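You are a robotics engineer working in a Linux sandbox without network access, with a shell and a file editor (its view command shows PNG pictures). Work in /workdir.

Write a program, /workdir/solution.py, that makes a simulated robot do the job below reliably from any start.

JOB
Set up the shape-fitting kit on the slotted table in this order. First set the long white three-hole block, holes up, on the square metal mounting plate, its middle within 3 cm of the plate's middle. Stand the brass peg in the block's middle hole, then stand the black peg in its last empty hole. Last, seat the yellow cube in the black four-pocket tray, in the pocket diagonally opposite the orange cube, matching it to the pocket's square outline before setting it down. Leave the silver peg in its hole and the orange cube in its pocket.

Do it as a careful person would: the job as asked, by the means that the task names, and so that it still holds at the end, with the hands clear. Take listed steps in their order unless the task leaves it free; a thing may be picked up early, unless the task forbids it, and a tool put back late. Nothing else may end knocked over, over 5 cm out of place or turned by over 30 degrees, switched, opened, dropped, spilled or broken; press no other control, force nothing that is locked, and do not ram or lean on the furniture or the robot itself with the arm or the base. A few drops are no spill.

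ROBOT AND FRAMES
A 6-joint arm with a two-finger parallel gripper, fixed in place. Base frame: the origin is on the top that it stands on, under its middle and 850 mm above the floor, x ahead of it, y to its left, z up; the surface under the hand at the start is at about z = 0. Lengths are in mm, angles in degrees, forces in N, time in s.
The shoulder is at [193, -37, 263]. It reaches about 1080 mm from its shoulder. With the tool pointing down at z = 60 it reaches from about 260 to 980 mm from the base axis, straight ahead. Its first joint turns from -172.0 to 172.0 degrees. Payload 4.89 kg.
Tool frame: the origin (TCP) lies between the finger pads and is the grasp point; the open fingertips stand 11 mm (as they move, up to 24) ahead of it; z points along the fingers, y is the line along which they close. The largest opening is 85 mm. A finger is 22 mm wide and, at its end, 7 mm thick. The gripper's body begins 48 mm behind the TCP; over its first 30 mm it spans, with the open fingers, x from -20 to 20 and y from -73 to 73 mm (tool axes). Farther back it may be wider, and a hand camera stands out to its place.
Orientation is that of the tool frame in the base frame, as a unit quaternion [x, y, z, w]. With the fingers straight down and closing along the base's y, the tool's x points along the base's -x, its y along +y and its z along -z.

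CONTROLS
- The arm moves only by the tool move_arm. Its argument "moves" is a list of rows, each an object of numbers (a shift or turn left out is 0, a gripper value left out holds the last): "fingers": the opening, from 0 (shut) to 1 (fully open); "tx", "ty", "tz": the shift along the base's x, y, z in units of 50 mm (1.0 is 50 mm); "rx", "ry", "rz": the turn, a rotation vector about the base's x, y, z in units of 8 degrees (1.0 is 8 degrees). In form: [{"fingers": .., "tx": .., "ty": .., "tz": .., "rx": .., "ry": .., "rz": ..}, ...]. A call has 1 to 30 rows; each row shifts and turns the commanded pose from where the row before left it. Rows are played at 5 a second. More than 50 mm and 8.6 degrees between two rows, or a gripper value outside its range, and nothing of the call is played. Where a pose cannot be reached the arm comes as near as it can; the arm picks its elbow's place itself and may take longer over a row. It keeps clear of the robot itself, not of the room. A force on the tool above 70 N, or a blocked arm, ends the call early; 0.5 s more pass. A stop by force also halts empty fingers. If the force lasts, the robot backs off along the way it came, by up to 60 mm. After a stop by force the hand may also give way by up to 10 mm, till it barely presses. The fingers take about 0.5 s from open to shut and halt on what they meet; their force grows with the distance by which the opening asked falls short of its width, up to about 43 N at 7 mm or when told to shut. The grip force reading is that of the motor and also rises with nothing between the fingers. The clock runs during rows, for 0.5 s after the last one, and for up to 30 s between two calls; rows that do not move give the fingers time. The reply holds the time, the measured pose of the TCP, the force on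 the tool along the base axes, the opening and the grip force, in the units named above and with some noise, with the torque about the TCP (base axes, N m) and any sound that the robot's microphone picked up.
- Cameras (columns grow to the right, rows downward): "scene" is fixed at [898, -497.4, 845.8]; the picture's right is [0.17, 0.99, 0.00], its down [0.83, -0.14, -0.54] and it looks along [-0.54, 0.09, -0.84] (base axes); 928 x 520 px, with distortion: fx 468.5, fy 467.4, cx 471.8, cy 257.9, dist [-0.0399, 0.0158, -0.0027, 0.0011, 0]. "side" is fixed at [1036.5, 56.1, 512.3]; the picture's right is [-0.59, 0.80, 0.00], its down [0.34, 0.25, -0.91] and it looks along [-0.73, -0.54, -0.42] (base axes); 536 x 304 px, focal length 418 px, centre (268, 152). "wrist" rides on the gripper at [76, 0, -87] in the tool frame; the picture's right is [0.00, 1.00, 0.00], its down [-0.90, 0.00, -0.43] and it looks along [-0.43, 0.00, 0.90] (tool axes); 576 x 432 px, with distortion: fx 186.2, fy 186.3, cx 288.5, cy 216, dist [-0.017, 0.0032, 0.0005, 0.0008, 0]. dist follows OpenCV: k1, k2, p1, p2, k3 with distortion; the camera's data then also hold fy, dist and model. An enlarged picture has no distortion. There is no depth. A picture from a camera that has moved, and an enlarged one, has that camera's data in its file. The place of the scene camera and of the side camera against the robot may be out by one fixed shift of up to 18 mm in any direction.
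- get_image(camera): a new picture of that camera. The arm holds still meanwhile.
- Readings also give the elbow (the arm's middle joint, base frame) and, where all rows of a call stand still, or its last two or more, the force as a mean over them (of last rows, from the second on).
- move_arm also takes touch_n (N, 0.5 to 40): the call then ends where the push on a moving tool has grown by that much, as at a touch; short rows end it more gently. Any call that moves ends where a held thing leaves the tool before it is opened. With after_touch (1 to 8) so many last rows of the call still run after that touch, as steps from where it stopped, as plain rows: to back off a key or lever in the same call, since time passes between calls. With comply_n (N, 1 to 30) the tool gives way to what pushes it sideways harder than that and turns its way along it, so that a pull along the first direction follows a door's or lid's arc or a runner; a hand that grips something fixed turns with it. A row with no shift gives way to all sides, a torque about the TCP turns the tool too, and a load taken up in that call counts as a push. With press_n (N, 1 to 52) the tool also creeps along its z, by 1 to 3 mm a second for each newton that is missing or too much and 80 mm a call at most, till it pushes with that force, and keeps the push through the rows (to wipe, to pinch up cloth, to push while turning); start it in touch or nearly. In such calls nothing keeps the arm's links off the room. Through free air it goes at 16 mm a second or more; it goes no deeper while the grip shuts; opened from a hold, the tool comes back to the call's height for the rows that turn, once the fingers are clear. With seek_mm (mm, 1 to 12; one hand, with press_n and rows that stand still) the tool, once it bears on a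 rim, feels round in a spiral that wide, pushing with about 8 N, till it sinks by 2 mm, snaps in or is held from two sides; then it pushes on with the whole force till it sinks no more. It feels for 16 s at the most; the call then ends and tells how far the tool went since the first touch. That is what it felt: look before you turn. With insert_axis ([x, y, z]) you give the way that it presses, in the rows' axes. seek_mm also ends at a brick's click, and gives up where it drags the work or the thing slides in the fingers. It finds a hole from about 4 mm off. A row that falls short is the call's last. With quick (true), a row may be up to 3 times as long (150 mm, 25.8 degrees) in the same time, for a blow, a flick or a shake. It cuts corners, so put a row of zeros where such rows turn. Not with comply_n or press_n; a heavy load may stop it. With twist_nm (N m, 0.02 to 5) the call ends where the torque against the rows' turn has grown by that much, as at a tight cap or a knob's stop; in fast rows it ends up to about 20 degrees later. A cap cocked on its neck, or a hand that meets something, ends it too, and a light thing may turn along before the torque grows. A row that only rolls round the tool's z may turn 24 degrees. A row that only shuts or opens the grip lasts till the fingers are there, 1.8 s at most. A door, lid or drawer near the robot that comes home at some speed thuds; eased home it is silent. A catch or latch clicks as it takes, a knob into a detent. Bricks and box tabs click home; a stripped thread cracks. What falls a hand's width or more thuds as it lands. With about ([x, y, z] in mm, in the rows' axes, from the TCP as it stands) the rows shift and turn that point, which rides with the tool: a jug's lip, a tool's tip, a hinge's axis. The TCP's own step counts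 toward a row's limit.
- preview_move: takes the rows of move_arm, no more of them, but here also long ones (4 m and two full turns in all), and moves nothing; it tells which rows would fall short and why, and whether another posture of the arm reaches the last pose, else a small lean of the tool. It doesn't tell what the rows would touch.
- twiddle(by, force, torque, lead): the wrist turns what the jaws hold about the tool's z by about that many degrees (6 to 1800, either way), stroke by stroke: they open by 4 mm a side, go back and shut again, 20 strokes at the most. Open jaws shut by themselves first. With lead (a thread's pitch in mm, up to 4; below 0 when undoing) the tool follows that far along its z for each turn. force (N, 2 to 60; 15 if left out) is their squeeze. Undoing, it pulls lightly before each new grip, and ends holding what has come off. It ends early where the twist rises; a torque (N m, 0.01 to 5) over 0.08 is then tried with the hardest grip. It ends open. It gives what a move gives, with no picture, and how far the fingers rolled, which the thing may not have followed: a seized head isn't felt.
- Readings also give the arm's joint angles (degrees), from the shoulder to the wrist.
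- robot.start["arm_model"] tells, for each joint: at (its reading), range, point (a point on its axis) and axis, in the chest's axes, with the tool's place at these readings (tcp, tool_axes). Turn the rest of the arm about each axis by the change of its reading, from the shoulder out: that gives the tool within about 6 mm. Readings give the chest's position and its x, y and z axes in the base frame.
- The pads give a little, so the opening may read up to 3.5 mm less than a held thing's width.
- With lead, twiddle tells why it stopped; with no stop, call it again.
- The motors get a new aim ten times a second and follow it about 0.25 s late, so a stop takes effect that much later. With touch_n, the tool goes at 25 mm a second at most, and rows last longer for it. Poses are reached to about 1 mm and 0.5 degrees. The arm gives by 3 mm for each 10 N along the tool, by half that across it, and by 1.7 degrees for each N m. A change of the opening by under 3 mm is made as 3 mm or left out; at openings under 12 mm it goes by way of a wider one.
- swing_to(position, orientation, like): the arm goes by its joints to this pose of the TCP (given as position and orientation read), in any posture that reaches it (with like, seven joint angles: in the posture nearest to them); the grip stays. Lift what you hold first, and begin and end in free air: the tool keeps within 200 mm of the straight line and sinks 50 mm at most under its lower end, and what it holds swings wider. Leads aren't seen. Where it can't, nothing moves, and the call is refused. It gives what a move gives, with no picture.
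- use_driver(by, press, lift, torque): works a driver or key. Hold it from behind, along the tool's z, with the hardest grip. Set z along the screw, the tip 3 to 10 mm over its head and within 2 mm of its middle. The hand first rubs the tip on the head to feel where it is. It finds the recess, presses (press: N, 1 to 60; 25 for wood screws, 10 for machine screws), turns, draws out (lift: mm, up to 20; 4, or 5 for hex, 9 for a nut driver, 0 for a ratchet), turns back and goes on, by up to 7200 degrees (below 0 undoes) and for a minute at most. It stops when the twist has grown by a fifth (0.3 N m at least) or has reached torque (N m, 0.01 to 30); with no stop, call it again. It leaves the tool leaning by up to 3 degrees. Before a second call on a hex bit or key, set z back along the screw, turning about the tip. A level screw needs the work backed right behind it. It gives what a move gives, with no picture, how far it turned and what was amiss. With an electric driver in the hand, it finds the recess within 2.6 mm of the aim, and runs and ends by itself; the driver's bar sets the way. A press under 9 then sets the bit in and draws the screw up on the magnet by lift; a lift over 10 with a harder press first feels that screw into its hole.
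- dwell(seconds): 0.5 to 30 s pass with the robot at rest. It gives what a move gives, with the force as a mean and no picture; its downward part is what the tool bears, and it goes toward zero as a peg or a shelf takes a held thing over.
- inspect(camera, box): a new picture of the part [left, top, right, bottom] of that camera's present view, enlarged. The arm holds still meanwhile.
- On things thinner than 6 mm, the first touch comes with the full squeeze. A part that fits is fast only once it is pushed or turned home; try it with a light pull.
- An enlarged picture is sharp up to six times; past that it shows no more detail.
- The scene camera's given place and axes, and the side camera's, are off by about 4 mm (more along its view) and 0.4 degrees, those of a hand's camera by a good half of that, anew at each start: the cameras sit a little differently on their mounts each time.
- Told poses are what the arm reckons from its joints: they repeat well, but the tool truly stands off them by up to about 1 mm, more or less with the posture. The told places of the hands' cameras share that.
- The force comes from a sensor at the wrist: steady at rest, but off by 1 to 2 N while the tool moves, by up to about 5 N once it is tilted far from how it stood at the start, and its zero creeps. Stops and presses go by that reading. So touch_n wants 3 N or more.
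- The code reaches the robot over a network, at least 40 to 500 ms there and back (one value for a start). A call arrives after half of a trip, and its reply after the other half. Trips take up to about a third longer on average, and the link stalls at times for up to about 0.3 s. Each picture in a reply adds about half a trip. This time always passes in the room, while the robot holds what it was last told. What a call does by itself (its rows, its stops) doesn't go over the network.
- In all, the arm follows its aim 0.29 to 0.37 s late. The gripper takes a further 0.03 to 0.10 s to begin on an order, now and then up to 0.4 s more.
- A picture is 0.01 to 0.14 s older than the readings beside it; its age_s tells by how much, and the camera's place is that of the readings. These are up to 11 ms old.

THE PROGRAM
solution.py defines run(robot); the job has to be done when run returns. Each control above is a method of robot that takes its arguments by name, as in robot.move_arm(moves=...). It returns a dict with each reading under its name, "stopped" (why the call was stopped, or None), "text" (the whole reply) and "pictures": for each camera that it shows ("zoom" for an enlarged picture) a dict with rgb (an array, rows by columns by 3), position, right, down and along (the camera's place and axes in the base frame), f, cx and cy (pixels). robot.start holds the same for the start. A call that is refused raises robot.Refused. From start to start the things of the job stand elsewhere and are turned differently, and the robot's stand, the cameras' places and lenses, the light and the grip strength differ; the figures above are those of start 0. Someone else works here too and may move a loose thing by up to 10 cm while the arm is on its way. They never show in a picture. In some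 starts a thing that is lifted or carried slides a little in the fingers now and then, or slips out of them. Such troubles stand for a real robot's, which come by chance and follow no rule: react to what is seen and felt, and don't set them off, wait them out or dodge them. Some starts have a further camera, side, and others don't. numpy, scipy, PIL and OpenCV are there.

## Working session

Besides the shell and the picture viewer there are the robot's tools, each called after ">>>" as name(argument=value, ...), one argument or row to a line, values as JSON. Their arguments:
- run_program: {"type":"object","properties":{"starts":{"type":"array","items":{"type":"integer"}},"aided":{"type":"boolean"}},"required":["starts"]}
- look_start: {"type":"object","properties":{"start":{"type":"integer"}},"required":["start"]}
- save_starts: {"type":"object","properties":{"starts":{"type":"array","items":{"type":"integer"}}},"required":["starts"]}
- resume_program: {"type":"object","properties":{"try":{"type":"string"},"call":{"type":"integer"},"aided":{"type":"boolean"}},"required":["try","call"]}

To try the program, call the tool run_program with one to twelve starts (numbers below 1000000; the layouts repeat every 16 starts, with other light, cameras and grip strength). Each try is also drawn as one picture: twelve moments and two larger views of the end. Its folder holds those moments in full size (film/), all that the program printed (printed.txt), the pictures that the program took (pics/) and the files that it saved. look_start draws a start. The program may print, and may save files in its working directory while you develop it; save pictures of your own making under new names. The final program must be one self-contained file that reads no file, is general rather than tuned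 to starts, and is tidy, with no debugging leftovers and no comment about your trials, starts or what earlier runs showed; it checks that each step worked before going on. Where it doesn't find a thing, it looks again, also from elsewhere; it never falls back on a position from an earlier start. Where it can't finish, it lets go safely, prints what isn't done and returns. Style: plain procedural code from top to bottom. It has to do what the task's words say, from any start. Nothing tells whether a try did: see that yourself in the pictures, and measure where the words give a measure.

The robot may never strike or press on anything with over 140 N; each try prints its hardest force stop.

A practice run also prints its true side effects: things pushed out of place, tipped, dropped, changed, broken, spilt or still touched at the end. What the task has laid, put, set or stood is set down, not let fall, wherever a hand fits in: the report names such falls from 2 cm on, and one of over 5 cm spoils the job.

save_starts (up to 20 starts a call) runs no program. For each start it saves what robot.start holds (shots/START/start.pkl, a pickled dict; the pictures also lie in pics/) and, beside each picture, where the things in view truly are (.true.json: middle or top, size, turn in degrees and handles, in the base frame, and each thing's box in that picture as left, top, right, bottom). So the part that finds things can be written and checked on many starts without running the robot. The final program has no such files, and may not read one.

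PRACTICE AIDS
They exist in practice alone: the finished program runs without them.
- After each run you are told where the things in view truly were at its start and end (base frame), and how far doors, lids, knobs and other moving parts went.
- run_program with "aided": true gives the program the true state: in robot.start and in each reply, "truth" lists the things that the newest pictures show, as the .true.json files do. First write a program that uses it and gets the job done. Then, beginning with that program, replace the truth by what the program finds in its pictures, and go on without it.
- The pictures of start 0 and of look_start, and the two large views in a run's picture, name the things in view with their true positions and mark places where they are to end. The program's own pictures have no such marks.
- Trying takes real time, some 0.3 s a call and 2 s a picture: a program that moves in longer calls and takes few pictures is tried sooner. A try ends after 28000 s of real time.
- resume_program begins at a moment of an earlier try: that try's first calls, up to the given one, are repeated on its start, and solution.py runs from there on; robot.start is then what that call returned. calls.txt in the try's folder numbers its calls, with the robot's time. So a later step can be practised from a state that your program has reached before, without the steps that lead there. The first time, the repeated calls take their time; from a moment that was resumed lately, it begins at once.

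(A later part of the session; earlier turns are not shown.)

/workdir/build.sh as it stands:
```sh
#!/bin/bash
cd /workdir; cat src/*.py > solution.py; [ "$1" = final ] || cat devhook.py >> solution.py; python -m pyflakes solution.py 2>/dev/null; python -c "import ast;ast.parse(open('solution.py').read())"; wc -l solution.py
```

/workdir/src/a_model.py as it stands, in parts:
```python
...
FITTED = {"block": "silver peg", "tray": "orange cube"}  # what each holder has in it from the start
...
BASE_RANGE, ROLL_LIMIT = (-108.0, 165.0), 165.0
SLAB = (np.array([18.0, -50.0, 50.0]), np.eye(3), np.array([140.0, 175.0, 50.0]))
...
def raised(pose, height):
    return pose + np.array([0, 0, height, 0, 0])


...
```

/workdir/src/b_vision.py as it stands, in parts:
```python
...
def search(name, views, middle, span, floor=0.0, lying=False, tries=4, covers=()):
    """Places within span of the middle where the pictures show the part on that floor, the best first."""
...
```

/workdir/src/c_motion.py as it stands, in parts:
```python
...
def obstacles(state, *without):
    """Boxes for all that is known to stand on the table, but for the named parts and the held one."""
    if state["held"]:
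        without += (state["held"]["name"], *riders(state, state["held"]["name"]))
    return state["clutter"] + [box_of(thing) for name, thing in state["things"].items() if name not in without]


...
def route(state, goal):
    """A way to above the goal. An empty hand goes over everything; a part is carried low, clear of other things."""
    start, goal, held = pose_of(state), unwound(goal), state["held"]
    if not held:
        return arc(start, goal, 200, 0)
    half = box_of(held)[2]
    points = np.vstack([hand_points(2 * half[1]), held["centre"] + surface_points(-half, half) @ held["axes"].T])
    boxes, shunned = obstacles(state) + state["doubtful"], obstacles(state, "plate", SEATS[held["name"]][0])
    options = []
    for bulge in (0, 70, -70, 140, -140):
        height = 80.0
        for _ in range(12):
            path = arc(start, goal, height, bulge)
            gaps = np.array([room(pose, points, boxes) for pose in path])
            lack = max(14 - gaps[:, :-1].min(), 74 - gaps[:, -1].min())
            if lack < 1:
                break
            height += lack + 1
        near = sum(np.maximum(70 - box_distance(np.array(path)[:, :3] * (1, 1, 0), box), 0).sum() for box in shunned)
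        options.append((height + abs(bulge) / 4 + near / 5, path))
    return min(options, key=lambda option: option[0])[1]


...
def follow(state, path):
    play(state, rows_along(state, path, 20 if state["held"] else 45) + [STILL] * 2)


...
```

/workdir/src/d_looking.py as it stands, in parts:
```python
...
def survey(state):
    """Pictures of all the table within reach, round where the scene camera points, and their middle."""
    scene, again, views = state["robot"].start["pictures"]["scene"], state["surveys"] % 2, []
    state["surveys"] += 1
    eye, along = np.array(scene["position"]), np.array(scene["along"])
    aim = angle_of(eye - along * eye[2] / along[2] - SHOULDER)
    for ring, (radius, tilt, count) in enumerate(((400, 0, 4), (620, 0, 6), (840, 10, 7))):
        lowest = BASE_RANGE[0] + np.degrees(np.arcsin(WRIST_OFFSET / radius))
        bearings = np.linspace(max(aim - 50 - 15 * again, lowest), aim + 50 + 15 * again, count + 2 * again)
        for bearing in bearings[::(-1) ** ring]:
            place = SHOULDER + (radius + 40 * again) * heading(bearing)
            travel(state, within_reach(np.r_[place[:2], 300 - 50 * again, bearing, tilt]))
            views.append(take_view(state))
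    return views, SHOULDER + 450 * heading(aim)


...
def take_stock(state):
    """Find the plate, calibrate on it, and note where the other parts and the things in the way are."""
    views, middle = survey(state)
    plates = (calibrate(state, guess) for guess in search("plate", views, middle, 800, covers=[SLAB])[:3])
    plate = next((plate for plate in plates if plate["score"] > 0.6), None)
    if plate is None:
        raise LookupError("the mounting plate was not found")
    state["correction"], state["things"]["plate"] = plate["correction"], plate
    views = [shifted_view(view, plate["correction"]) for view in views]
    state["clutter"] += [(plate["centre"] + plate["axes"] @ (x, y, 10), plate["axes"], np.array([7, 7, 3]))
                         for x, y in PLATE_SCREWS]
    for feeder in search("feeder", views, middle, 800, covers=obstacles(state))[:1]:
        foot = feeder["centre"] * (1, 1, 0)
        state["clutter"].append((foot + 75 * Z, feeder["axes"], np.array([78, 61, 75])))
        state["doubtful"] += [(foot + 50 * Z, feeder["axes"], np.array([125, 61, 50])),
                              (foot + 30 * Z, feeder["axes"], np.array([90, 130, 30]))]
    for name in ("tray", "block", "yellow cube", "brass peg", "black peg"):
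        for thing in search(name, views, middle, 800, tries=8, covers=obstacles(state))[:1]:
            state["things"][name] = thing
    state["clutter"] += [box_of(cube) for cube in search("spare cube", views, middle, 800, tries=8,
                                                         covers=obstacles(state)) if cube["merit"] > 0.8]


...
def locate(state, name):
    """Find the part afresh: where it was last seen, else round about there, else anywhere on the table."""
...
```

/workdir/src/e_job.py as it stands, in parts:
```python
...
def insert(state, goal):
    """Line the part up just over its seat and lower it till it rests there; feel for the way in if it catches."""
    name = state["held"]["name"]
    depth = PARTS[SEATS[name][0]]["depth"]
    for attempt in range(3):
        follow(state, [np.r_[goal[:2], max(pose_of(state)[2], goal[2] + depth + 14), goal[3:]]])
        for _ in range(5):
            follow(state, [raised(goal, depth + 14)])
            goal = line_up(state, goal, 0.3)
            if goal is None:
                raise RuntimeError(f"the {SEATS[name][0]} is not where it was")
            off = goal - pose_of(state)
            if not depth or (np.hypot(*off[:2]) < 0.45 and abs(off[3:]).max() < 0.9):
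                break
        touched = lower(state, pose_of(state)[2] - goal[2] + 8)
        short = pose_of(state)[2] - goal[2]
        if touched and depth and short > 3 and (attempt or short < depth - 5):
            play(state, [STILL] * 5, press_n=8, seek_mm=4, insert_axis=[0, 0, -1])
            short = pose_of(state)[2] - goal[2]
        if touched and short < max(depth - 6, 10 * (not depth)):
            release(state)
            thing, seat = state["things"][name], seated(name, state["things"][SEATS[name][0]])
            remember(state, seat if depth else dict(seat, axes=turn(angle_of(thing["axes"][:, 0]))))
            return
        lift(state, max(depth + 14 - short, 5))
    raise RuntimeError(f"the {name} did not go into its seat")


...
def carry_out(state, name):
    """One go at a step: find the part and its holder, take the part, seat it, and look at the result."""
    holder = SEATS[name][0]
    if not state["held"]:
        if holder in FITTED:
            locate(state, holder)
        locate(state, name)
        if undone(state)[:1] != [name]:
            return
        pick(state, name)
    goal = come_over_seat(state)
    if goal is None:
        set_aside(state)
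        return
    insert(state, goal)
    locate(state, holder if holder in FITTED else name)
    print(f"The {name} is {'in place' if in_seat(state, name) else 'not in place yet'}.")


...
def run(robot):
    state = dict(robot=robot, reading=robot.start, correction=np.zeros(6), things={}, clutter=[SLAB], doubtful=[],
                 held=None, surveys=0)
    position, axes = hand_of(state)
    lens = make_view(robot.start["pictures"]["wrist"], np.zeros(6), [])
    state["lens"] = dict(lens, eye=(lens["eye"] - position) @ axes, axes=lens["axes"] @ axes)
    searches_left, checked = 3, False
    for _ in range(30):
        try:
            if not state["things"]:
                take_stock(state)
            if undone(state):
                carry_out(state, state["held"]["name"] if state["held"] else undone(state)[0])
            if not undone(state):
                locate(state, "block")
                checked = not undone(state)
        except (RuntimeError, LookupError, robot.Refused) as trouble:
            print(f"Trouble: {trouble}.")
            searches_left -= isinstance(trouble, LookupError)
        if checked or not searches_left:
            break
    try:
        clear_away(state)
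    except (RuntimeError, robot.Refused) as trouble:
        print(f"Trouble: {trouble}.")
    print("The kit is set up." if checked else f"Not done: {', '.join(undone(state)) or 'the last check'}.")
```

```bash
cd /workdir; cut -c1-190 runs/007_start16/log.txt; ls runs/007_start16 runs/007_start16/pics | head -20
```

```text
    4    SHORT [  70.2 -399.9  300. ] [76.3, -409.5, 296.1]
   44   search 0 False plate [ 214.6 -551.3    7.5] y90 up1.00 s0.67 ERR [-0.4 -0.3 -7.5] tiltNone ['0.92', '0.38', '0.37']
   82 calib plate [ 214.2 -552.2    7.5] y90 up1.00 s0.81 ERR [-0.8 -1.2 -7.5] tiltNone [ 0.2  0.4 -2.4] [-1.8 -2.5  0.3]
   82   search 0 False feeder [ 649.5 -178.4   74.5] y-0 up1.00 s0.59 ERR [-20.5  -7.4  -0.5] tilt0 ['0.84', '0.63', '0.48']
   82   search 0 False tray [ 544.4 -551.     9. ] y0 up1.00 s0.67 ERR [-0.6 -1.  -0. ] tilt0 ['1.11', '0.75', '0.72']
   82   search 0 False block [ 277.2 -365.    15. ] y90 up1.00 s0.78 ERR [-0.8 -1.   0. ] tilt0 ['1.33', '0.45', '0.35']
   82   search 0 False yellow cube [ 723.5 -532.5   25. ] y77 up1.00 s0.81 ERR [-0.5 -0.5 -0. ] tilt0 ['1.37', '0.44', '0.37']
   82   search 0 False brass peg [ 323.6 -200.2   30. ] y0 up1.00 s0.58 ERR [-1.4 -0.2 -0. ] tilt0 ['1.03', '0.21', '0.18']
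   82   search 0 False black peg [ 652.4 -449.6   30. ] y-0 up1.00 s0.80 ERR [-0.6 -0.6 -0. ] tilt0 ['1.15', '0.27', '0.26']
   82   search 0 False spare cube [ 201.  -824.7   25. ] y68 up1.00 s0.86 ['1.23', '1.12', '1.10', '0.89', '0.41', '0.40']
  119 confirm #24 True block [ 277.2 -364.6   15. ] y90 up1.00 s0.90 ERR [-0.8 -0.6 -0. ] tilt0 bl0.84 si0.67 si0.31
  119  pose [ 277.2 -370.6   23.7  -89.9    0. ] 11.5
  126  again #25 block [ 277.3 -364.4   15. ] y90 up1.00 s1.00 ERR [-0.7 -0.4 -0. ] tilt0
  132  lower False [ 277.1 -371.    23.5  -90.     0.2] [-0.6, -0.3, 0.0]
  132  again #26 block [ 277.5 -364.1   15. ] y90 up1.00 s0.98 ERR [-0.5 -0.1 -0. ] tilt0
  135  grip #27 [ 6.8 -0.6  8.9] tilt 0.3 block [ 276.5 -363.8   58.9] y90 up1.00 s0.93 ERR [-0.5  0.2 -0.1] tilt0 F 32.9
  135  pose [ 214.2 -559.    38.5  -89.9    0.2] 4.8
  135  route z99
  140  grip #28 [ 6.7 -0.5  9.1] tilt 0.2 block [ 214.  -553.    89.5] y90 up1.00 s0.93 ERR [-1.  -0.  -0.5] tilt0 F 32.4
  140  line [  0.2   0.9 -59.5   0.1   0.4] block [ 214.  -553.    89.5] y90 up1.00 s0.93 ERR [-1.  -0.  -0.5] tilt0
  143  grip #29 [ 6.6 -0.6  9. ] tilt 0.4 block [ 214.3 -552.    44.2] y90 up1.00 s0.94 ERR [-0.7 -0.  -0.8] tilt0 F 32.5
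  143  line [ -0.   -0.1 -14.2   0.1   0.1] block [ 214.3 -552.    44.2] y90 up1.00 s0.94 ERR [-0.7 -0.  -0.8] tilt0
  146    stop [214.9, -558.7, 38.8] [-0.5, -0.5, -2.4] stopped in row 8: the force on the tool changed by as much as was aske
  146  lower True [ 214.9 -558.7   38.8  -90.     0.5] [-0.5, -0.5, -2.4]
  156 confirm #31 True block [ 214.1 -552.3   30. ] y90 up1.00 s0.99 ERR [-0.9 -0.3 -0. ] tilt0 bl0.91 si0.70 si0.30
  156 ## The block is in place.
  161 confirm #33 True block [ 214.3 -552.4   30. ] y90 up1.00 s1.00 ERR [-0.7 -0.4 -0. ] tilt0 bl0.92 si0.72 si0.17
  167 confirm #35 True brass peg [ 324.3 -200.7   30. ] y-0 up1.00 s0.86 ERR [-0.7 -0.7 -0. ] tilt0 
  167  pose [ 324.3 -200.7   53.9  -60.     0. ] 98.7
  174  again #36 brass peg [ 324.3 -200.2   30. ] y0 up1.00 s0.90 ERR [-0.7 -0.2 -0. ] tilt0
  179  lower False [ 324.4 -200.3   53.4  -60.1    0.2] [-0.6, -0.2, 0.5]
  179  again #37 brass peg [ 324.4 -200.4   30. ] y0 up1.00 s0.97 ERR [-0.6 -0.4 -0. ] tilt0
  183  grip #38 [-0.1 -0.8 23.8] tilt 0.4 brass peg [ 323.6 -200.5   74.3] y-60 up1.00 s0.97 ERR [-0.4 -0.5 -0.7] tilt0 F 32.7
  183  pose [ 214.3 -552.4   73.4  -89.9    0.2] 4.5
  183  route z128
  190  grip #39 [-0.1 -0.6 24.1] tilt 0.1 brass peg [ 213.6 -552.8  104.8] y-90 up1.00 s0.91 ERR [-0.4  0.2 -0.2] tilt0 F 32.8
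  190  line [  0.9   0.5 -54.8  -0.2  -0.3] block [ 214.4 -552.2   30. ] y90 up1.00 s0.95 ERR [-0.6 -0.2 -0. ] tilt0
  192  grip #40 [-0.1 -0.6 23.5] tilt 0.5 brass peg [ 213.9 -552.4   90.1] y-90 up1.00 s0.75 ERR [-1.1 -0.4  0.1] tilt0 F 32.9
  192  line [  0.3   0.2 -40.1  -0.3   0.6] block [ 214.2 -552.4   30. ] y90 up1.00 s0.97 ERR [-0.8 -0.4 -0. ] tilt0
  198    stop [214.8, -552.3, 73.6] [-0.9, -0.1, 0.6] stopped in row 19: the force on the tool changed by as much as was ask
  198  lower True [ 214.8 -552.3   73.6  -89.6   -0.1] [-0.9, -0.1, 0.6]
  207 confirm #42 True block [ 214.  -552.2   30. ] y90 up1.00 s0.98 ERR [-1.  -0.2 -0. ] tilt0 bl0.84 br0.67 si0.62 br0.67 si0.43
  207 ## The brass peg is in place.
  212 confirm #44 True block [ 214.2 -552.4   30. ] y90 up1.00 s0.99 ERR [-0.8 -0.4 -0. ] tilt0 bl0.83 br0.74 si0.65 br0.74 si0.12
  219 confirm #46 True black peg [ 652.3 -449.4   30. ] y-0 up1.00 s0.93 ERR [-0.7 -0.4 -0. ] tilt0 
  219  pose [ 652.3 -449.4   53.9  -45.     0. ] 33.1
  225  again #47 black peg [ 652.4 -449.6   30. ] y-0 up1.00 s0.99 ERR [-0.6 -0.6 -0. ] tilt0
  230  lower False [ 652.5 -449.9   53.4  -45.4   -0. ] [-0.8, -0.3, 0.4]
  230  again #48 black peg [ 652.6 -449.4   30. ] y-0 up1.00 s1.00 ERR [-0.4 -0.4 -0. ] tilt0
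  234  grip #49 [ 0.3 -0.5 23.5] tilt -0.3 black peg [ 651.5 -449.7   75.1] y-45 up1.00 s0.97 ERR [-0.5 -0.7  0.1] tilt0 F 32.6
  234  pose [ 214.1 -507.8   73.4  -89.9   -0. ] 4.5
  234  route z128
  242  grip #50 [ 0.2 -0.7 24.7] tilt -0.4 black peg [ 214.  -507.8  103.3] y-90 up1.00 s0.90 ERR [-1.   0.2  0.3] tilt0 F 32.8
  242  line [  0.2   0.1 -53.3  -0.2  -0.6] block [ 214.3 -552.5   30. ] y90 up1.00 s0.92 ERR [-0.7 -0.5 -0. ] tilt0
  245  grip #51 [ 0.3 -0.6 24.5] tilt -0.3 black peg [ 214.8 -506.9   89.9] y-90 up1.00 s0.92 ERR [-1.2  0.1  0.9] tilt1 F 33.1
  245  line [ -0.6  -0.4 -39.9   0.2   0.3] block [ 214.3 -552.4   30. ] y90 up1.00 s0.81 ERR [-0.7 -0.4 -0. ] tilt0
  246  grip #52 [ 0.2 -0.7 24.3] tilt -0.2 black peg [ 214.1 -507.7   88.8] y-90 up1.00 s0.91 ERR [-0.9  0.3  0.8] tilt1 F 32.3
  246  line [  0.2   0.2 -38.8   0.2   0.3] block [ 214.4 -552.6   30. ] y90 up1.00 s0.76 ERR [-0.6 -0.6 -0. ] tilt0
  251    stop [214.7, -508.1, 74.8] [-0.4, -0.5, 0.7] stopped in row 18: the force on the tool changed by as much as was ask
  251  lower True [ 214.7 -508.1   74.8  -90.2   -0.6] [-0.4, -0.5, 0.7]
  261 confirm #54 True block [ 214.1 -552.4   30. ] y90 up1.00 s0.99 ERR [-0.9 -0.4 -0. ] tilt0 bl0.75 bl0.85 br0.67 si0.69 bl0.00 br0.67 si0.85
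  261 ## The black peg is in place.
  267 confirm #56 True tray [ 544.5 -550.5    9. ] y90 up1.00 s0.80 ERR [-0.5 -0.5 -0. ] tilt0 tr0.71 or0.00 or0.98 or0.03 or0.00
  272 confirm #58 True yellow cube [ 723.2 -532.7   25. ] y77 up1.00 s0.88 ERR [-0.8 -0.7 -0. ] tilt0 
  272  pose [ 723.2 -532.7   41.7  -13.1    0. ] 76.5
  279  again #59 yellow cube [ 723.3 -532.2   25. ] y77 up1.00 s0.93 ERR [-0.7 -0.2 -0. ] tilt0
  284  lower False [ 723.1 -532.4   40.8  -13.1    0.2] [0.0, -0.3, 0.3]
  284  again #60 yellow cube [ 723.  -532.5   25. ] y77 up1.00 s0.95 ERR [-1.  -0.5 -0. ] tilt0
  287  grip #61 [-0.2 -0.7 16.5] tilt -0.2 yellow cube [ 723.4 -533.1   69.4] y-13 up1.00 s1.00 ERR [-0.6 -1.1 -0.6] tilt0 F 32.8
  287  pose [ 514.9 -521.1   44.8  -89.8    0.2] 6.0
  287  route z116
  294  grip #62 [-1.2 -0.4 19.3] tilt 1.3 yellow cube [ 514.8 -522.    96.9] y-90 up1.00 s1.00 ERR [-0.2 -1.  -0.1] tilt0 F 33.1
  294  line [  0.    1.3 -67.9  -0.    1. ] tray [ 544.5 -550.4    9. ] y90 up1.00 s0.99 ERR [-0.5 -0.4 -0. ] tilt0
  298  grip #63 [-1.4 -0.6 19.6] tilt 1.4 yellow cube [ 514.9 -521.5   56.2] y-90 up1.00 s0.97 ERR [-1.1 -0.5 -0.8] tilt1 F 32.4
  298  line [ -0.1   0.6 -27.2  -0.1   0. ] tray [ 544.3 -550.3    9. ] y90 up1.00 s0.80 ERR [-0.7 -0.3 -0. ] tilt0
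  299  grip #64 [-1.4 -0.4 19.5] tilt 1.4 yellow cube [ 514.5 -520.7   57. ] y-90 up1.00 s0.99 ERR [-0.5 -0.7 -1. ] tilt1 F 32.8
  299  line [  0.5  -0.  -28.   -0.1   0. ] tray [ 544.5 -550.2    9. ] y90 up1.00 s0.81 ERR [-0.5 -0.2 -0. ] tilt0
  301  grip #65 [-1.2 -0.4 19.8] tilt 1.4 yellow cube [ 515.  -521.2   57.4] y-90 up1.00 s0.97 ERR [ 0.  -1.2 -0.6] tilt1 F 32.9
  301  line [ -0.3   0.5 -28.4  -0.1  -0.3] tray [ 544.4 -550.     9. ] y90 up1.00 s0.93 ERR [-0.6 -0.  -0. ] tilt0
  302  grip #66 [-1.4 -0.6 19.4] tilt 1.5 yellow cube [ 514.2 -520.5   57.4] y-90 up1.00 s1.00 ERR [-0.8 -0.5 -0.6] tilt0 F 32.9
  302  line [  0.5  -0.1 -28.4  -0.1   0.4] tray [ 544.3 -550.2    9. ] y90 up1.00 s0.78 ERR [-0.7 -0.2 -0. ] tilt0
  304  grip #67 [-1.4 -0.8 19.5] tilt 1.4 yellow cube [ 515.1 -520.6   56.3] y-90 up1.00 s1.00 ERR [-0.9 -0.6 -0.7] tilt1 F 32.6
  304  line [ -0.5  -0.2 -27.3   0.4   0. ] tray [ 544.1 -550.2    9. ] y90 up1.00 s0.95 ERR [-0.9 -0.2 -0. ] tilt0
  308    stop [515.7, -518.7, 48.4] [0.1, -0.5, 1.6] stopped in row 14: the force on the tool changed by as much as was ask
  308  lower True [ 515.7 -518.7   48.4  -90.3    1.3] [0.1, -0.5, 1.6]
  318 confirm #69 True tray [ 544.5 -550.4    9. ] y90 up1.00 s0.71 ERR [-0.5 -0.4 -0. ] tilt0 tr0.37 or1.00 ye0.83 or0.01 ye0.03 or0.00 ye0.00 or0.01 ye0.02
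  318 ## The yellow cube is in place.
  326 confirm #71 True block [ 214.3 -552.4   30. ] y90 up1.00 s0.99 ERR [-0.7 -0.4 -0. ] tilt0 bl0.76 bl0.81 br0.67 si0.76 bl0.00 br0.67 si0.81
  328 ## The kit is set up.
  328 real 695 cpu 87
runs/007_start16:
calls.txt
film
film.png
log.txt
pics
printed.txt
shots.pkl
solution.py

runs/007_start16/pics:
000_scene.json
000_scene.png
000_side.json
000_side.png
000_wrist.json
000_wrist.png
002_wrist.json
002_wrist.png
005_wrist.json
```

View /workdir/runs/007_start16/film.png

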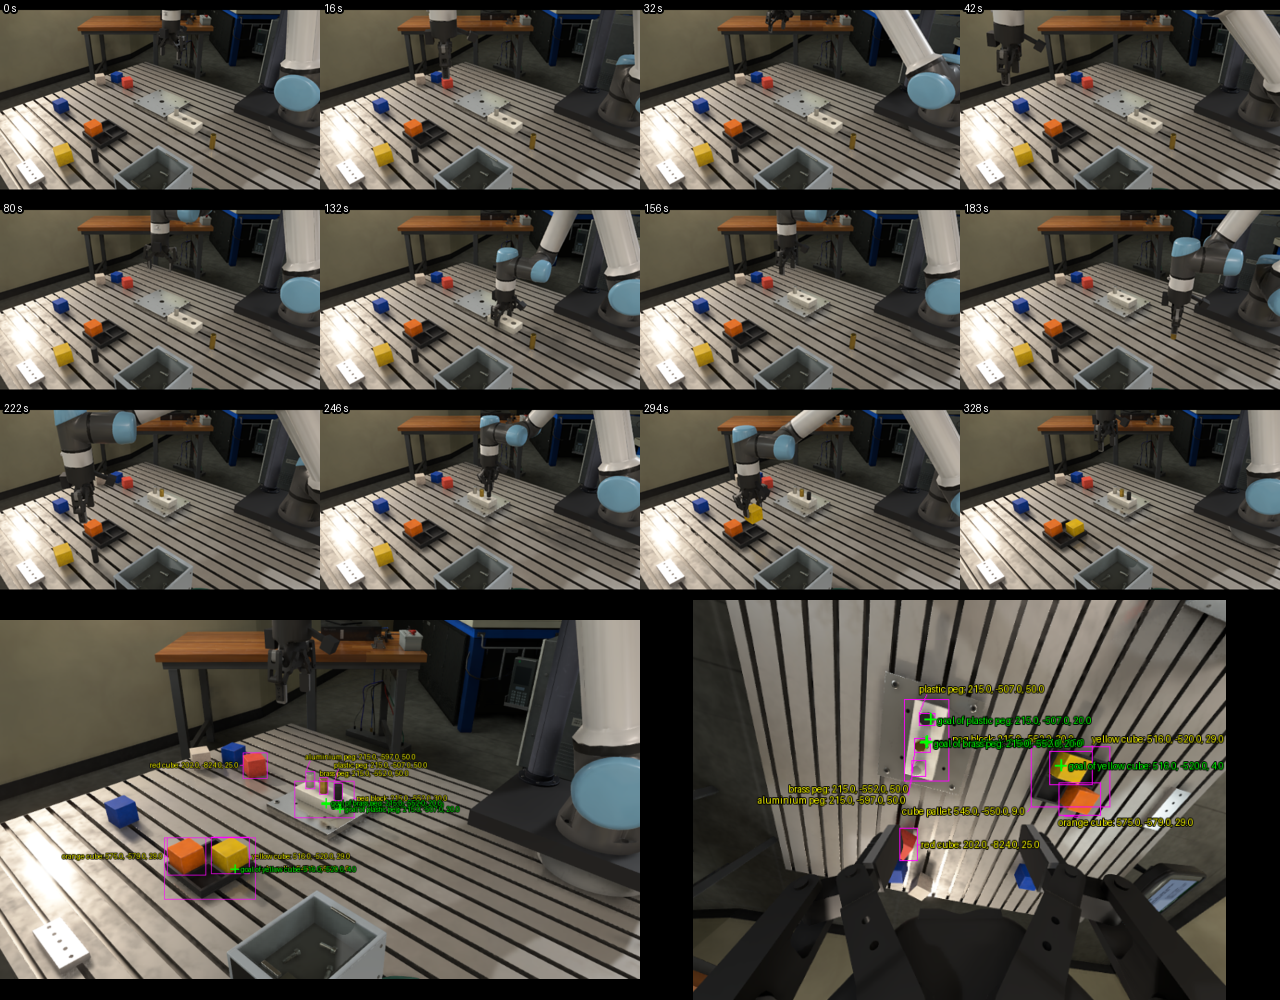

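```bash
cd /workdir && python - <<'E'
e=open('src/e_job.py').read()
e=e.replace('''        for _ in range(5):
            follow(state, [raised(goal, depth + 14)])
''','''        for gap in (14, 10, 7, 5):
            follow(state, [raised(goal, depth + gap)])
''')
e=e.replace("(np.hypot(*off[:2]) < 0.45 and abs(off[3:]).max() < 0.9)","(np.hypot(*off[:2]) < 0.55 and abs(off[3:]).max() < 0.9)")
e=e.replace('''        if holder in FITTED:
            locate(state, holder)
        locate(state, name)
''','''        if holder in FITTED and state["last seen"] != holder:
            locate(state, holder)
        locate(state, name)
''')
e=e.replace('''                 held=None, surveys=0)''','''                 held=None, surveys=0)
    state["last seen"] = None''')
open('src/e_job.py','w').write(e)
d=open('src/d_looking.py').read()
d=d.replace('''    state["things"][name] = thing
    for part in parts:''','''    state["things"][name], state["last seen"] = thing, name
    for part in parts:''')
d=d.replace("lowest = BASE_RANGE[0] + np","lowest = BASE_RANGE[0] + 4 + np")
open('src/d_looking.py','w').write(d)
E
./build.sh
cat > show.sh <<'E'
#!/bin/bash
# brief log of troubles
for d in "$@"; do echo "== $d $(tail -1 $d/log.txt)"; grep -E "SHORT|preview|Trouble|Traceback|Error|False [a-z]+ [a-z]* ?\[.*ERR.* s|heard|Not done|not in place|pose None|line None" $d/log.txt | grep -v "search 0 False" | cut -c1-${W:-170}; done
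E
chmod +x show.sh
```

```text
1135 solution.py
```

>>> run_program(
  starts=[5,7,10,13,2,3],
  aided=true,
)

```text
start 5: the program ran to its end; ended at 374 s after 212 calls; force stops 0; side effects: none; picture: runs/008_start5/film.png
truly, at the start (base frame, mm): peg block middle [351.0, -475.0, 15.0], turned 90.0 degrees; mounting plate top [215.0, -551.0, 15.0], turned 90.0 degrees; brass peg middle [325.0, -200.0, 30.0], turned 90.0 degrees; peg block's middle hole top [351.0, -475.0, 5.0], turned 90.0 degrees; plastic peg middle [440.0, -357.0, 30.0], turned 164.0 degrees; peg block's right hole top [351.0, -430.0, 5.0], turned 90.0 degrees; yellow cube middle [439.0, -765.0, 25.0], turned -58.0 degrees; pallet's back right pocket top [516.0, -520.0, 4.0], turned 90.0 degrees; aluminium peg middle [351.0, -520.0, 35.0], turned 90.0 degrees; cube pallet middle [545.0, -550.0, 9.0], turned 90.0 degrees; orange cube middle [575.0, -579.0, 29.0], turned 90.0 degrees; feeder power switch middle [571.0, -191.0, 115.0], turned to -12.0 degrees (shut -12.0, open 12.0); hopper lid middle [653.0, -171.0, 148.0], turned to -0.0 degrees (shut 0.0, open 110.0)
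truly, at the end (base frame, mm): peg block middle [216.0, -551.0, 30.0], turned 90.0 degrees; mounting plate top [215.0, -551.0, 15.0], turned 90.0 degrees; brass peg middle [216.0, -551.0, 50.0], turned 60.0 degrees; peg block's middle hole top [216.0, -551.0, 20.0], turned 90.0 degrees; plastic peg middle [215.0, -506.0, 50.0], turned 119.0 degrees; peg block's right hole top [216.0, -506.0, 20.0], turned 90.0 degrees; yellow cube middle [515.0, -520.0, 29.0], turned -90.0 degrees; pallet's back right pocket top [516.0, -520.0, 4.0], turned 90.0 degrees; aluminium peg middle [216.0, -596.0, 50.0], turned 90.0 degrees; cube pallet middle [545.0, -550.0, 9.0], turned 90.0 degrees; red cube middle [202.0, -824.0, 25.0], turned 68.0 degrees; orange cube middle [575.0, -579.0, 29.0], turned 90.0 degrees
truly, parts that move: feeder power switch turns from -12 (shut) to 12 (open) degrees: -12 at the start, -12 to -12 on the way, -12 at the end; hopper lid turns from 0 (shut) to 110 (open) degrees: -0 at the start, -0 to -0 on the way, -0 at the end
The block is in place.
The brass peg is in place.
Trouble: the black peg slipped out of the fingers.
The black peg is in place.
The yellow cube is in place.
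The kit is set up.

start 7: the program ran to its end; ended at 358 s after 173 calls; force stops 0; side effects: none; picture: runs/008_start7/film.png
truly, at the start (base frame, mm): peg block middle [378.0, -403.0, 15.0], turned 90.0 degrees; mounting plate top [215.0, -551.0, 15.0], turned 90.0 degrees; brass peg middle [325.0, -200.0, 30.0], turned 90.0 degrees; peg block's middle hole top [378.0, -403.0, 5.0], turned 90.0 degrees; plastic peg middle [450.0, -116.0, 30.0], turned -156.0 degrees; peg block's right hole top [378.0, -358.0, 5.0], turned 90.0 degrees; yellow cube middle [761.0, -715.0, 25.0], turned 124.0 degrees; pallet's back right pocket top [516.0, -520.0, 4.0], turned 90.0 degrees; feeder power switch middle [571.0, -191.0, 115.0], turned to -12.0 degrees (shut -12.0, open 12.0); hopper lid middle [653.0, -171.0, 148.0], turned to -0.0 degrees (shut 0.0, open 110.0); socket screw middle [610.0, -176.0, 104.0], turned 173.0 degrees; socket screw middle [645.0, -147.0, 104.0], turned 125.0 degrees; socket screw middle [654.0, -201.0, 104.0], turned 95.0 degrees; screw feeder middle [670.0, -171.0, 75.0], turned 90.0 degrees; feeder cord middle [555.0, -70.0, 14.0]; feeder plug middle [702.0, -60.0, 29.0], turned 90.0 degrees
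truly, at the end (base frame, mm): peg block middle [215.0, -551.0, 30.0], turned 90.0 degrees; mounting plate top [215.0, -551.0, 15.0], turned 90.0 degrees; brass peg middle [215.0, -551.0, 50.0], turned 61.0 degrees; peg block's middle hole top [215.0, -551.0, 20.0], turned 90.0 degrees; plastic peg middle [215.0, -506.0, 50.0], turned 145.0 degrees; peg block's right hole top [214.0, -506.0, 20.0], turned 90.0 degrees; yellow cube middle [516.0, -519.0, 29.0], turned 90.0 degrees; pallet's back right pocket top [516.0, -520.0, 4.0], turned 90.0 degrees; aluminium peg middle [215.0, -596.0, 50.0], turned 90.0 degrees; cube pallet middle [545.0, -550.0, 9.0], turned 90.0 degrees; red cube middle [202.0, -824.0, 25.0], turned 68.0 degrees; orange cube middle [575.0, -579.0, 29.0], turned 90.0 degrees
truly, parts that move: feeder power switch turns from -12 (shut) to 12 (open) degrees: -12 at the start, -12 to -12 on the way, -12 at the end; hopper lid turns from 0 (shut) to 110 (open) degrees: -0 at the start, -0 to -0 on the way, -0 at the end; emergency stop button slides from 0 (shut) to 5 (open) mm: 0 at the start, 0 to 0 on the way, 0 at the end
The block is in place.
The brass peg is in place.
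The black peg is in place.
The yellow cube is in place.
The kit is set up.

start 10: the program ran to its end; ended at 369 s after 177 calls; force stops 0; side effects: none; picture: runs/008_start10/film.png
truly, at the start (base frame, mm): peg block middle [804.0, 170.0, 15.0], turned 45.0 degrees; mounting plate top [398.0, 94.0, 15.0], turned 45.0 degrees; brass peg middle [725.0, 265.0, 30.0], turned 45.0 degrees; peg block's middle hole top [804.0, 170.0, 5.0], turned 45.0 degrees; plastic peg middle [958.0, -107.0, 30.0], turned -1.0 degrees; peg block's right hole top [836.0, 202.0, 5.0], turned 45.0 degrees; yellow cube middle [518.0, -562.0, 25.0], turned 6.0 degrees; pallet's back right pocket top [633.0, -96.0, 4.0], turned 45.0 degrees; red cube middle [196.0, -89.0, 25.0], turned 23.0 degrees; cube pallet middle [633.0, -138.0, 9.0], turned 45.0 degrees; orange cube middle [633.0, -180.0, 29.0], turned 45.0 degrees; aluminium peg middle [772.0, 139.0, 35.0], turned 45.0 degrees; blue cube middle [121.0, -156.0, 25.0], turned 57.0 degrees
truly, at the end (base frame, mm): peg block middle [398.0, 95.0, 30.0], turned 45.0 degrees; mounting plate top [398.0, 94.0, 15.0], turned 45.0 degrees; brass peg middle [398.0, 95.0, 50.0], turned -105.0 degrees; peg block's middle hole top [398.0, 95.0, 20.0], turned 45.0 degrees; plastic peg middle [430.0, 127.0, 50.0], turned -125.0 degrees; peg block's right hole top [430.0, 127.0, 20.0], turned 45.0 degrees; yellow cube middle [633.0, -96.0, 29.0], turned -45.0 degrees; pallet's back right pocket top [633.0, -96.0, 4.0], turned 45.0 degrees; aluminium peg middle [366.0, 63.0, 50.0], turned 45.0 degrees; red cube middle [196.0, -89.0, 25.0], turned 23.0 degrees
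truly, parts that move: feeder power switch turns from -12 (shut) to 12 (open) degrees: -12 at the start, -12 to -12 on the way, -12 at the end; hopper lid turns from 0 (shut) to 110 (open) degrees: -0 at the start, -0 to -0 on the way, -0 at the end; emergency stop button slides from 0 (shut) to 5 (open) mm: 0 at the start, 0 to 0 on the way, 0 at the end; pendant power button slides from 0 (shut) to 2 (open) mm: -0 at the start, -0 to -0 on the way, -0 at the end
The block is in place.
The brass peg is in place.
The black peg is in place.
The yellow cube is in place.
The kit is set up.

start 13: the program ran to its end; ended at 374 s after 206 calls; force stops 0; side effects: none; picture: runs/008_start13/film.png
truly, at the start (base frame, mm): peg block middle [433.0, -145.0, 15.0], turned 90.0 degrees; mounting plate top [215.0, -501.0, 15.0], turned 90.0 degrees; brass peg middle [325.0, -150.0, 30.0], turned 90.0 degrees; peg block's middle hole top [433.0, -145.0, 5.0], turned 90.0 degrees; plastic peg middle [497.0, -175.0, 30.0], turned -127.0 degrees; peg block's right hole top [433.0, -100.0, 5.0], turned 90.0 degrees; yellow cube middle [710.0, -569.0, 25.0], turned -135.0 degrees; pallet's back right pocket top [516.0, -470.0, 4.0], turned 90.0 degrees; red cube middle [202.0, -774.0, 25.0], turned 68.0 degrees; orange cube middle [575.0, -529.0, 29.0], turned 90.0 degrees; cube pallet middle [545.0, -500.0, 9.0], turned 90.0 degrees; blue cube middle [196.0, -874.0, 25.0], turned 102.0 degrees
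truly, at the end (base frame, mm): peg block middle [214.0, -501.0, 30.0], turned 90.0 degrees; mounting plate top [215.0, -501.0, 15.0], turned 90.0 degrees; brass peg middle [215.0, -501.0, 50.0], turned 58.0 degrees; peg block's middle hole top [214.0, -501.0, 20.0], turned 90.0 degrees; plastic peg middle [214.0, -455.0, 50.0], turned 144.0 degrees; peg block's right hole top [214.0, -456.0, 20.0], turned 90.0 degrees; yellow cube middle [515.0, -470.0, 29.0], turned 180.0 degrees; pallet's back right pocket top [516.0, -470.0, 4.0], turned 90.0 degrees; aluminium peg middle [214.0, -546.0, 50.0], turned 90.0 degrees; cube pallet middle [545.0, -500.0, 9.0], turned 90.0 degrees; red cube middle [202.0, -774.0, 25.0], turned 68.0 degrees; orange cube middle [575.0, -529.0, 29.0], turned 90.0 degrees
truly, parts that move: feeder power switch turns from -12 (shut) to 12 (open) degrees: -12 at the start, -12 to -12 on the way, -12 at the end; hopper lid turns from 0 (shut) to 110 (open) degrees: -0 at the start, -0 to -0 on the way, -0 at the end; pendant power button slides from 0 (shut) to 2 (open) mm: -0 at the start, -0 to -0 on the way, -0 at the end; upper table drawer slides from 0 (shut) to 360 (open) mm: 0 at the start, 0 to 0 on the way, 0 at the end; emergency stop button slides from 0 (shut) to 5 (open) mm: 0 at the start, 0 to 0 on the way, 0 at the end
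The block is in place.
Trouble: the brass peg slipped out of the fingers.
The brass peg is in place.
The black peg is in place.
The yellow cube is in place.
The kit is set up.

start 2: the program ran to its end; ended at 333 s after 180 calls; force stops 0; side effects: none; picture: runs/008_start2/film.png
truly, at the start (base frame, mm): peg block middle [309.0, -425.0, 15.0], turned 0.0 degrees; mounting plate top [248.0, -215.0, 15.0], turned 0.0 degrees; brass peg middle [600.0, -325.0, 30.0], turned 0.0 degrees; peg block's middle hole top [309.0, -425.0, 5.0], turned 0.0 degrees; plastic peg middle [448.0, -649.0, 30.0], turned -3.0 degrees; peg block's right hole top [354.0, -425.0, 5.0], turned 0.0 degrees; yellow cube middle [101.0, -863.0, 25.0], turned -156.0 degrees; pallet's back right pocket top [279.0, -516.0, 4.0], turned 0.0 degrees; blue cube middle [-49.0, -575.0, 25.0], turned 3.0 degrees; orange cube middle [220.0, -575.0, 29.0], turned 0.0 degrees; cube pallet middle [250.0, -545.0, 9.0], turned 0.0 degrees; aluminium peg middle [264.0, -425.0, 35.0], turned 0.0 degrees
truly, at the end (base frame, mm): peg block middle [249.0, -215.0, 30.0], turned 0.0 degrees; mounting plate top [248.0, -215.0, 15.0], turned 0.0 degrees; brass peg middle [250.0, -216.0, 50.0], turned -135.0 degrees; peg block's middle hole top [249.0, -215.0, 20.0], turned 0.0 degrees; plastic peg middle [294.0, -215.0, 50.0], turned -94.0 degrees; peg block's right hole top [294.0, -215.0, 20.0], turned 0.0 degrees; yellow cube middle [280.0, -515.0, 29.0], turned -180.0 degrees; pallet's back right pocket top [279.0, -516.0, 4.0], turned 0.0 degrees; aluminium peg middle [204.0, -216.0, 50.0], turned 0.0 degrees; red cube middle [-24.0, -202.0, 25.0], turned -22.0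 degrees
truly, parts that move: feeder power switch turns from -12 (shut) to 12 (open) degrees: -12 at the start, -12 to -12 on the way, -12 at the end; hopper lid turns from 0 (shut) to 110 (open) degrees: -0 at the start, -0 to -0 on the way, -0 at the end; pendant power button slides from 0 (shut) to 2 (open) mm: -0 at the start, -0 to -0 on the way, -0 at the end; emergency stop button slides from 0 (shut) to 5 (open) mm: 0 at the start, 0 to 0 on the way, 0 at the end
The block is in place.
The brass peg is in place.
The black peg is in place.
The yellow cube is in place.
The kit is set up.

start 3: the program ran to its end; ended at 326 s after 175 calls; force stops 0; side effects: none; picture: runs/008_start3/film.png
truly, at the start (base frame, mm): peg block middle [586.0, 99.0, 15.0], turned 135.0 degrees; mounting plate top [542.0, -238.0, 15.0], turned 135.0 degrees; brass peg middle [371.0, 88.0, 30.0], turned 135.0 degrees; peg block's middle hole top [586.0, 99.0, 5.0], turned 135.0 degrees; plastic peg middle [486.0, 139.0, 30.0], turned -107.0 degrees; peg block's right hole top [555.0, 131.0, 5.0], turned 135.0 degrees; yellow cube middle [1033.0, -114.0, 25.0], turned -159.0 degrees; pallet's back right pocket top [733.0, -4.0, 4.0], turned 135.0 degrees; hopper lid middle [583.0, 340.0, 148.0], turned to -0.0 degrees (shut 0.0, open 110.0); socket screw middle [560.0, 352.0, 104.0], turned 170.0 degrees; feeder power switch middle [539.0, 268.0, 115.0], turned to -12.0 degrees (shut -12.0, open 12.0); socket screw middle [556.0, 306.0, 104.0], turned -142.0 degrees; socket screw middle [605.0, 320.0, 104.0], turned 140.0 degrees; feeder cord middle [442.0, 343.0, 14.0]; screw feeder middle [595.0, 353.0, 75.0], turned 135.0 degrees; feeder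 plug middle [539.0, 454.0, 29.0], turned 135.0 degrees
truly, at the end (base frame, mm): peg block middle [542.0, -238.0, 30.0], turned 135.0 degrees; mounting plate top [542.0, -238.0, 15.0], turned 135.0 degrees; brass peg middle [541.0, -238.0, 50.0], turned 107.0 degrees; peg block's middle hole top [542.0, -238.0, 20.0], turned 135.0 degrees; plastic peg middle [510.0, -207.0, 50.0], turned -152.0 degrees; peg block's right hole top [510.0, -206.0, 20.0], turned 135.0 degrees; yellow cube middle [732.0, -4.0, 29.0], turned -45.0 degrees; pallet's back right pocket top [733.0, -4.0, 4.0], turned 135.0 degrees; aluminium peg middle [573.0, -270.0, 50.0], turned 135.0 degrees; cube pallet middle [774.0, -4.0, 9.0], turned 135.0 degrees; red cube middle [725.0, -440.0, 25.0], turned 113.0 degrees; orange cube middle [816.0, -4.0, 29.0], turned 135.0 degrees
truly, parts that move: hopper lid turns from 0 (shut) to 110 (open) degrees: -0 at the start, -0 to -0 on the way, -0 at the end; feeder power switch turns from -12 (shut) to 12 (open) degrees: -12 at the start, -12 to -12 on the way, -12 at the end; emergency stop button slides from 0 (shut) to 5 (open) mm: 0 at the start, 0 to 0 on the way, 0 at the end
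The block is in place.
The brass peg is in place.
The black peg is in place.
The yellow cube is in place.
The kit is set up.
```

```bash
cd /workdir; cp solution.py v1_dev.py; ./show.sh runs/008*; grep -h -E "calib|feeder" runs/008*/log.txt | cut -c1-150; sed -n '/slipped/,/black peg is in place/p' runs/008_start5/log.txt | cut -c1-160
```

```text
== runs/008_start10   368 real 745 cpu 82
== runs/008_start13   374 real 761 cpu 91
  195 ## Trouble: the brass peg slipped out of the fingers.
== runs/008_start2   333 real 686 cpu 80
== runs/008_start3   326 real 705 cpu 81
== runs/008_start5   374 real 762 cpu 94
  238 ## Trouble: the black peg slipped out of the fingers.
== runs/008_start7   358 real 721 cpu 79
   94 calib plate [397.1  94.8   7.5] y45 up1.00 s0.84 ERR [-0.9  0.8 -7.5] tiltNone [ 0.5 -1.1  0.2] [-0.7 -1.1  1.8]
   94   search 0 False feeder [ 705.1 -613.1   74.5] y45 up1.00 s0.36 ERR [-283.9 -654.1   -0.5] tilt0 ['0.58', '0.55', '0.55']
   88 calib plate [ 214.7 -501.5    7.5] y90 up1.00 s0.90 ERR [-0.3 -0.5 -7.5] tiltNone [-2.1  1.5 -2.5] [ 3.5  0.1 -0.2]
   88   search 0 False feeder [ 650.1 -122.2   74.5] y0 up1.00 s0.74 ERR [-19.9  -1.2  -0.5] tilt0 ['1.05', '0.75', '0.71']
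   83 calib plate [ 249.9 -213.7    7.5] y0 up1.00 s0.85 ERR [ 1.9  1.3 -7.5] tiltNone [ 1.8 -0.8  1.5] [ 1.9  0.5 -1. ]
   83   search 0 False feeder [ 629.9 -649.3   74.5] y90 up1.00 s0.68 ERR [ 1.9 20.7 -0.5] tilt0 ['0.94', '0.52', '0.52']
   86 calib plate [ 542.2 -237.7    7.5] y135 up1.00 s0.84 ERR [ 0.2  0.3 -7.5] tiltNone [-1.4  1.5 -1.3] [ 2.2 -0.3  0.8]
   86   search 0 False feeder [577.9 342.6  74.5] y45 up1.00 s0.67 ERR [-17.1 -10.4  -0.5] tilt0 ['1.00', '0.58', '0.57']
   85 calib plate [ 214.8 -551.1    7.5] y90 up1.00 s0.81 ERR [-0.2 -0.1 -7.5] tiltNone [-1.5 -2.  -0.3] [3.2 0.4 1.4]
   85   search 0 False feeder [ 650.7 -170.6   74.5] y-0 up1.00 s0.74 ERR [-19.3   0.4  -0.5] tilt0 ['1.07', '0.60', '0.54']
   95 calib plate [ 215.  -552.     7.5] y90 up1.00 s0.86 ERR [ 0.  -1.  -7.5] tiltNone [-0.1 -1.  -8.5] [0.1 0.5 1. ]
   95   search 0 False feeder [ 651.1 -171.8   74.5] y0 up1.00 s0.74 ERR [-18.9  -0.8  -0.5] tilt0 ['1.06', '0.65', '0.63']
  238 ## Trouble: the black peg slipped out of the fingers.
  245 confirm #48 True block [ 215.6 -550.2   30. ] y90 up1.00 s0.99 ERR [-0.4  0.8 -0. ] tilt0 bl0.84 br0.66 si0.69 br0.66 si0.38
  250 confirm #50 False black peg [ 385.5 -494.5   30. ] y-74 up1.00 s0.00 ERR [-21.5 -22.5   0. ] tilt0 
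  259   search 0.0 False black peg [ 406.9 -471.9   30. ] y0 up1.00 s0.84 ERR [-0.1  0.1 -0. ] tilt0 ['1.24', '0.31', '0.25']
  259   search 0.0 True black peg [ 476.6 -515.6   10. ] y-91 up-0.00 s0.38 ERR [ 69.6 -43.6 -20. ] tilt0 ['0.73', '0.67', '0.63']
  259   search 14.999999999998149 False black peg [ 179.9 -439.7   45. ] y-0 up1.00 s0.10 ERR [-227.1   32.3   15. ] tilt0 ['0.25', '0.17', '0.16']
  259   search 14.999999999998149 True black peg [ 231.4 -430.5   25. ] y94 up0.00 s0.21 ERR [-175.6   41.5   -5. ] tilt0 ['0.43', '0.28', '0.28']
  259   search 17.999999999996426 False black peg [ 491.9 -563.1   48. ] y-0 up1.00 s0.23 ERR [ 84.9 -91.1  18. ] tilt0 ['0.43', '0.38', '0.37']
  259   search 17.999999999996426 True black peg [ 591.2 -516.1   28. ] y90 up0.00 s0.34 ERR [184.2 -44.1  -2. ] tilt0 ['0.69', '0.69', '0.57']
  259   search 3.999999999996426 False black peg [ 477.8 -506.9   34. ] y-0 up1.00 s0.14 ERR [ 70.8 -34.9   4. ] tilt0 ['0.24', '0.18', '0.10']
  259   search 3.999999999996426 True black peg [ 473.5 -516.4   14. ] y-90 up-0.00 s0.35 ERR [ 66.5 -44.4 -16. ] tilt0 ['0.68', '0.58', '0.55']
  259   search 19.99999999995145 False black peg [ 182.3 -501.4   50. ] y0 up1.00 s0.01 ERR [-224.7  -29.4   20. ] tilt0 ['0.16', '0.14', '0.13']
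  259   search 19.99999999995145 True black peg [ 215.3 -468.5   30. ] y-22 up0.00 s0.05 ERR [-191.7    3.5   -0. ] tilt0 ['0.30', '0.20', '0.20']
  259   search 44.99999999995145 False black peg [ 221.5 -486.9   75. ] y0 up1.00 s0.01 ERR [-185.5  -14.9   45. ] tilt0 ['0.46', '0.29', '0.18']
  259   search 44.99999999995145 True black peg [ 217.2 -507.2   55. ] y-84 up-0.00 s0.17 ERR [-189.8  -35.2   25. ] tilt0 ['0.42', '0.27', '0.24']
  274 confirm #56 True black peg [ 406.6 -471.9   30. ] y0 up1.00 s0.93 ERR [-0.4  0.1 -0. ] tilt0 
  274  pose [ 406.6 -471.9   53.9  -60.     0. ] 51.6
  280  again #57 black peg [ 406.3 -471.9   30. ] y-0 up1.00 s0.93 ERR [-0.7  0.1 -0. ] tilt0
  285  lower False [ 406.7 -471.8   53.8  -60.     0.2] [-0.5, -1.8, 0.6]
  285  again #58 black peg [ 406.5 -472.    30. ] y-0 up1.00 s1.00 ERR [-0.5  0.  -0. ] tilt0
  289  grip #59 [-0.2 -0.4 23.9] tilt -0.2 black peg [ 405.7 -472.    74.1] y-60 up1.00 s0.93 ERR [-0.3  0.   0.1] tilt0 F 23.2
  289  pose [ 215.7 -505.1   73.8  -90.1    0.2] 4.9
  289  route z129
  294  grip #60 [-0.2 -0.6 24.2] tilt -0.2 black peg [ 215.3 -505.5  105.1] y-90 up1.00 s0.89 ERR [-0.7  0.5 -0.9] tilt0 F 23.8
  294  line [  0.1  -0.1 -55.1  -0.1  -0.3] block [ 215.3 -550.5   30. ] y90 up1.00 s0.88 ERR [-0.7  0.5 -0. ] tilt0
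  297  grip #61 [-0.1 -0.5 23.9] tilt 0.0 black peg [ 215.2 -505.4   89.2] y-90 up1.00 s0.90 ERR [-0.8  0.6 -0.8] tilt1 F 23.8
  297  line [  0.1  -0.2 -39.2   0.    0.1] block [ 215.5 -550.7   30. ] y90 up1.00 s0.77 ERR [-0.5  0.3 -0. ] tilt0
  301    stop [216.0, -505.7, 73.9] [0.8, -2.0, 0.9] stopped in row 18: the force on the tool changed by as much as was ask
  301  lower True [ 216.  -505.7   73.9  -90.2   -0.1] [0.8, -2.0, 0.9]
  311 confirm #63 True block [ 215.6 -550.4   30. ] y90 up1.00 s0.98 ERR [-0.4  0.6 -0. ] tilt0 bl0.76 bl0.85 br0.61 si0.71 bl0.00 br0.61 si0.85
  311 ## The black peg is in place.
```

```bash
cd /workdir && python - <<'E'
d=open('src/d_looking.py').read()
d=d.replace('''    for ring, (radius, tilt, count) in enumerate(((400, 0, 4), (620, 0, 6), (840, 10, 7))):
''','''    rings = ((400, 300, 0, 4), (620, 300, 0, 5), (840, 300, 10, 6), (900, 400, 22, 5))
    for ring, (radius, height, tilt, count) in enumerate(rings):
''').replace("300 - 50 * again","height - 50 * again")
d=d.replace('''    for feeder in search("feeder", views, middle, 800, covers=obstacles(state))[:1]:
        foot = feeder["centre"] * (1, 1, 0)
''','''    for feeder in [box for box in search("feeder", views, middle, 800, covers=[SLAB]) if box["merit"] > 0.7][:1]:
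        foot, state["tallest"] = feeder["centre"] * (1, 1, 0), 60.0
''')
open('src/d_looking.py','w').write(d)
c=open('src/c_motion.py').read()
c=c.replace("74 - gaps[:, -1].min())",'state["tallest"] + 14 - gaps[:, -1].min())')
open('src/c_motion.py','w').write(c)
e=open('src/e_job.py').read()
e=e.replace("held=None, surveys=0)","tallest=150.0, held=None, surveys=0)")
open('src/e_job.py','w').write(e)
E
./build.sh
```

```text
1136 solution.py
```

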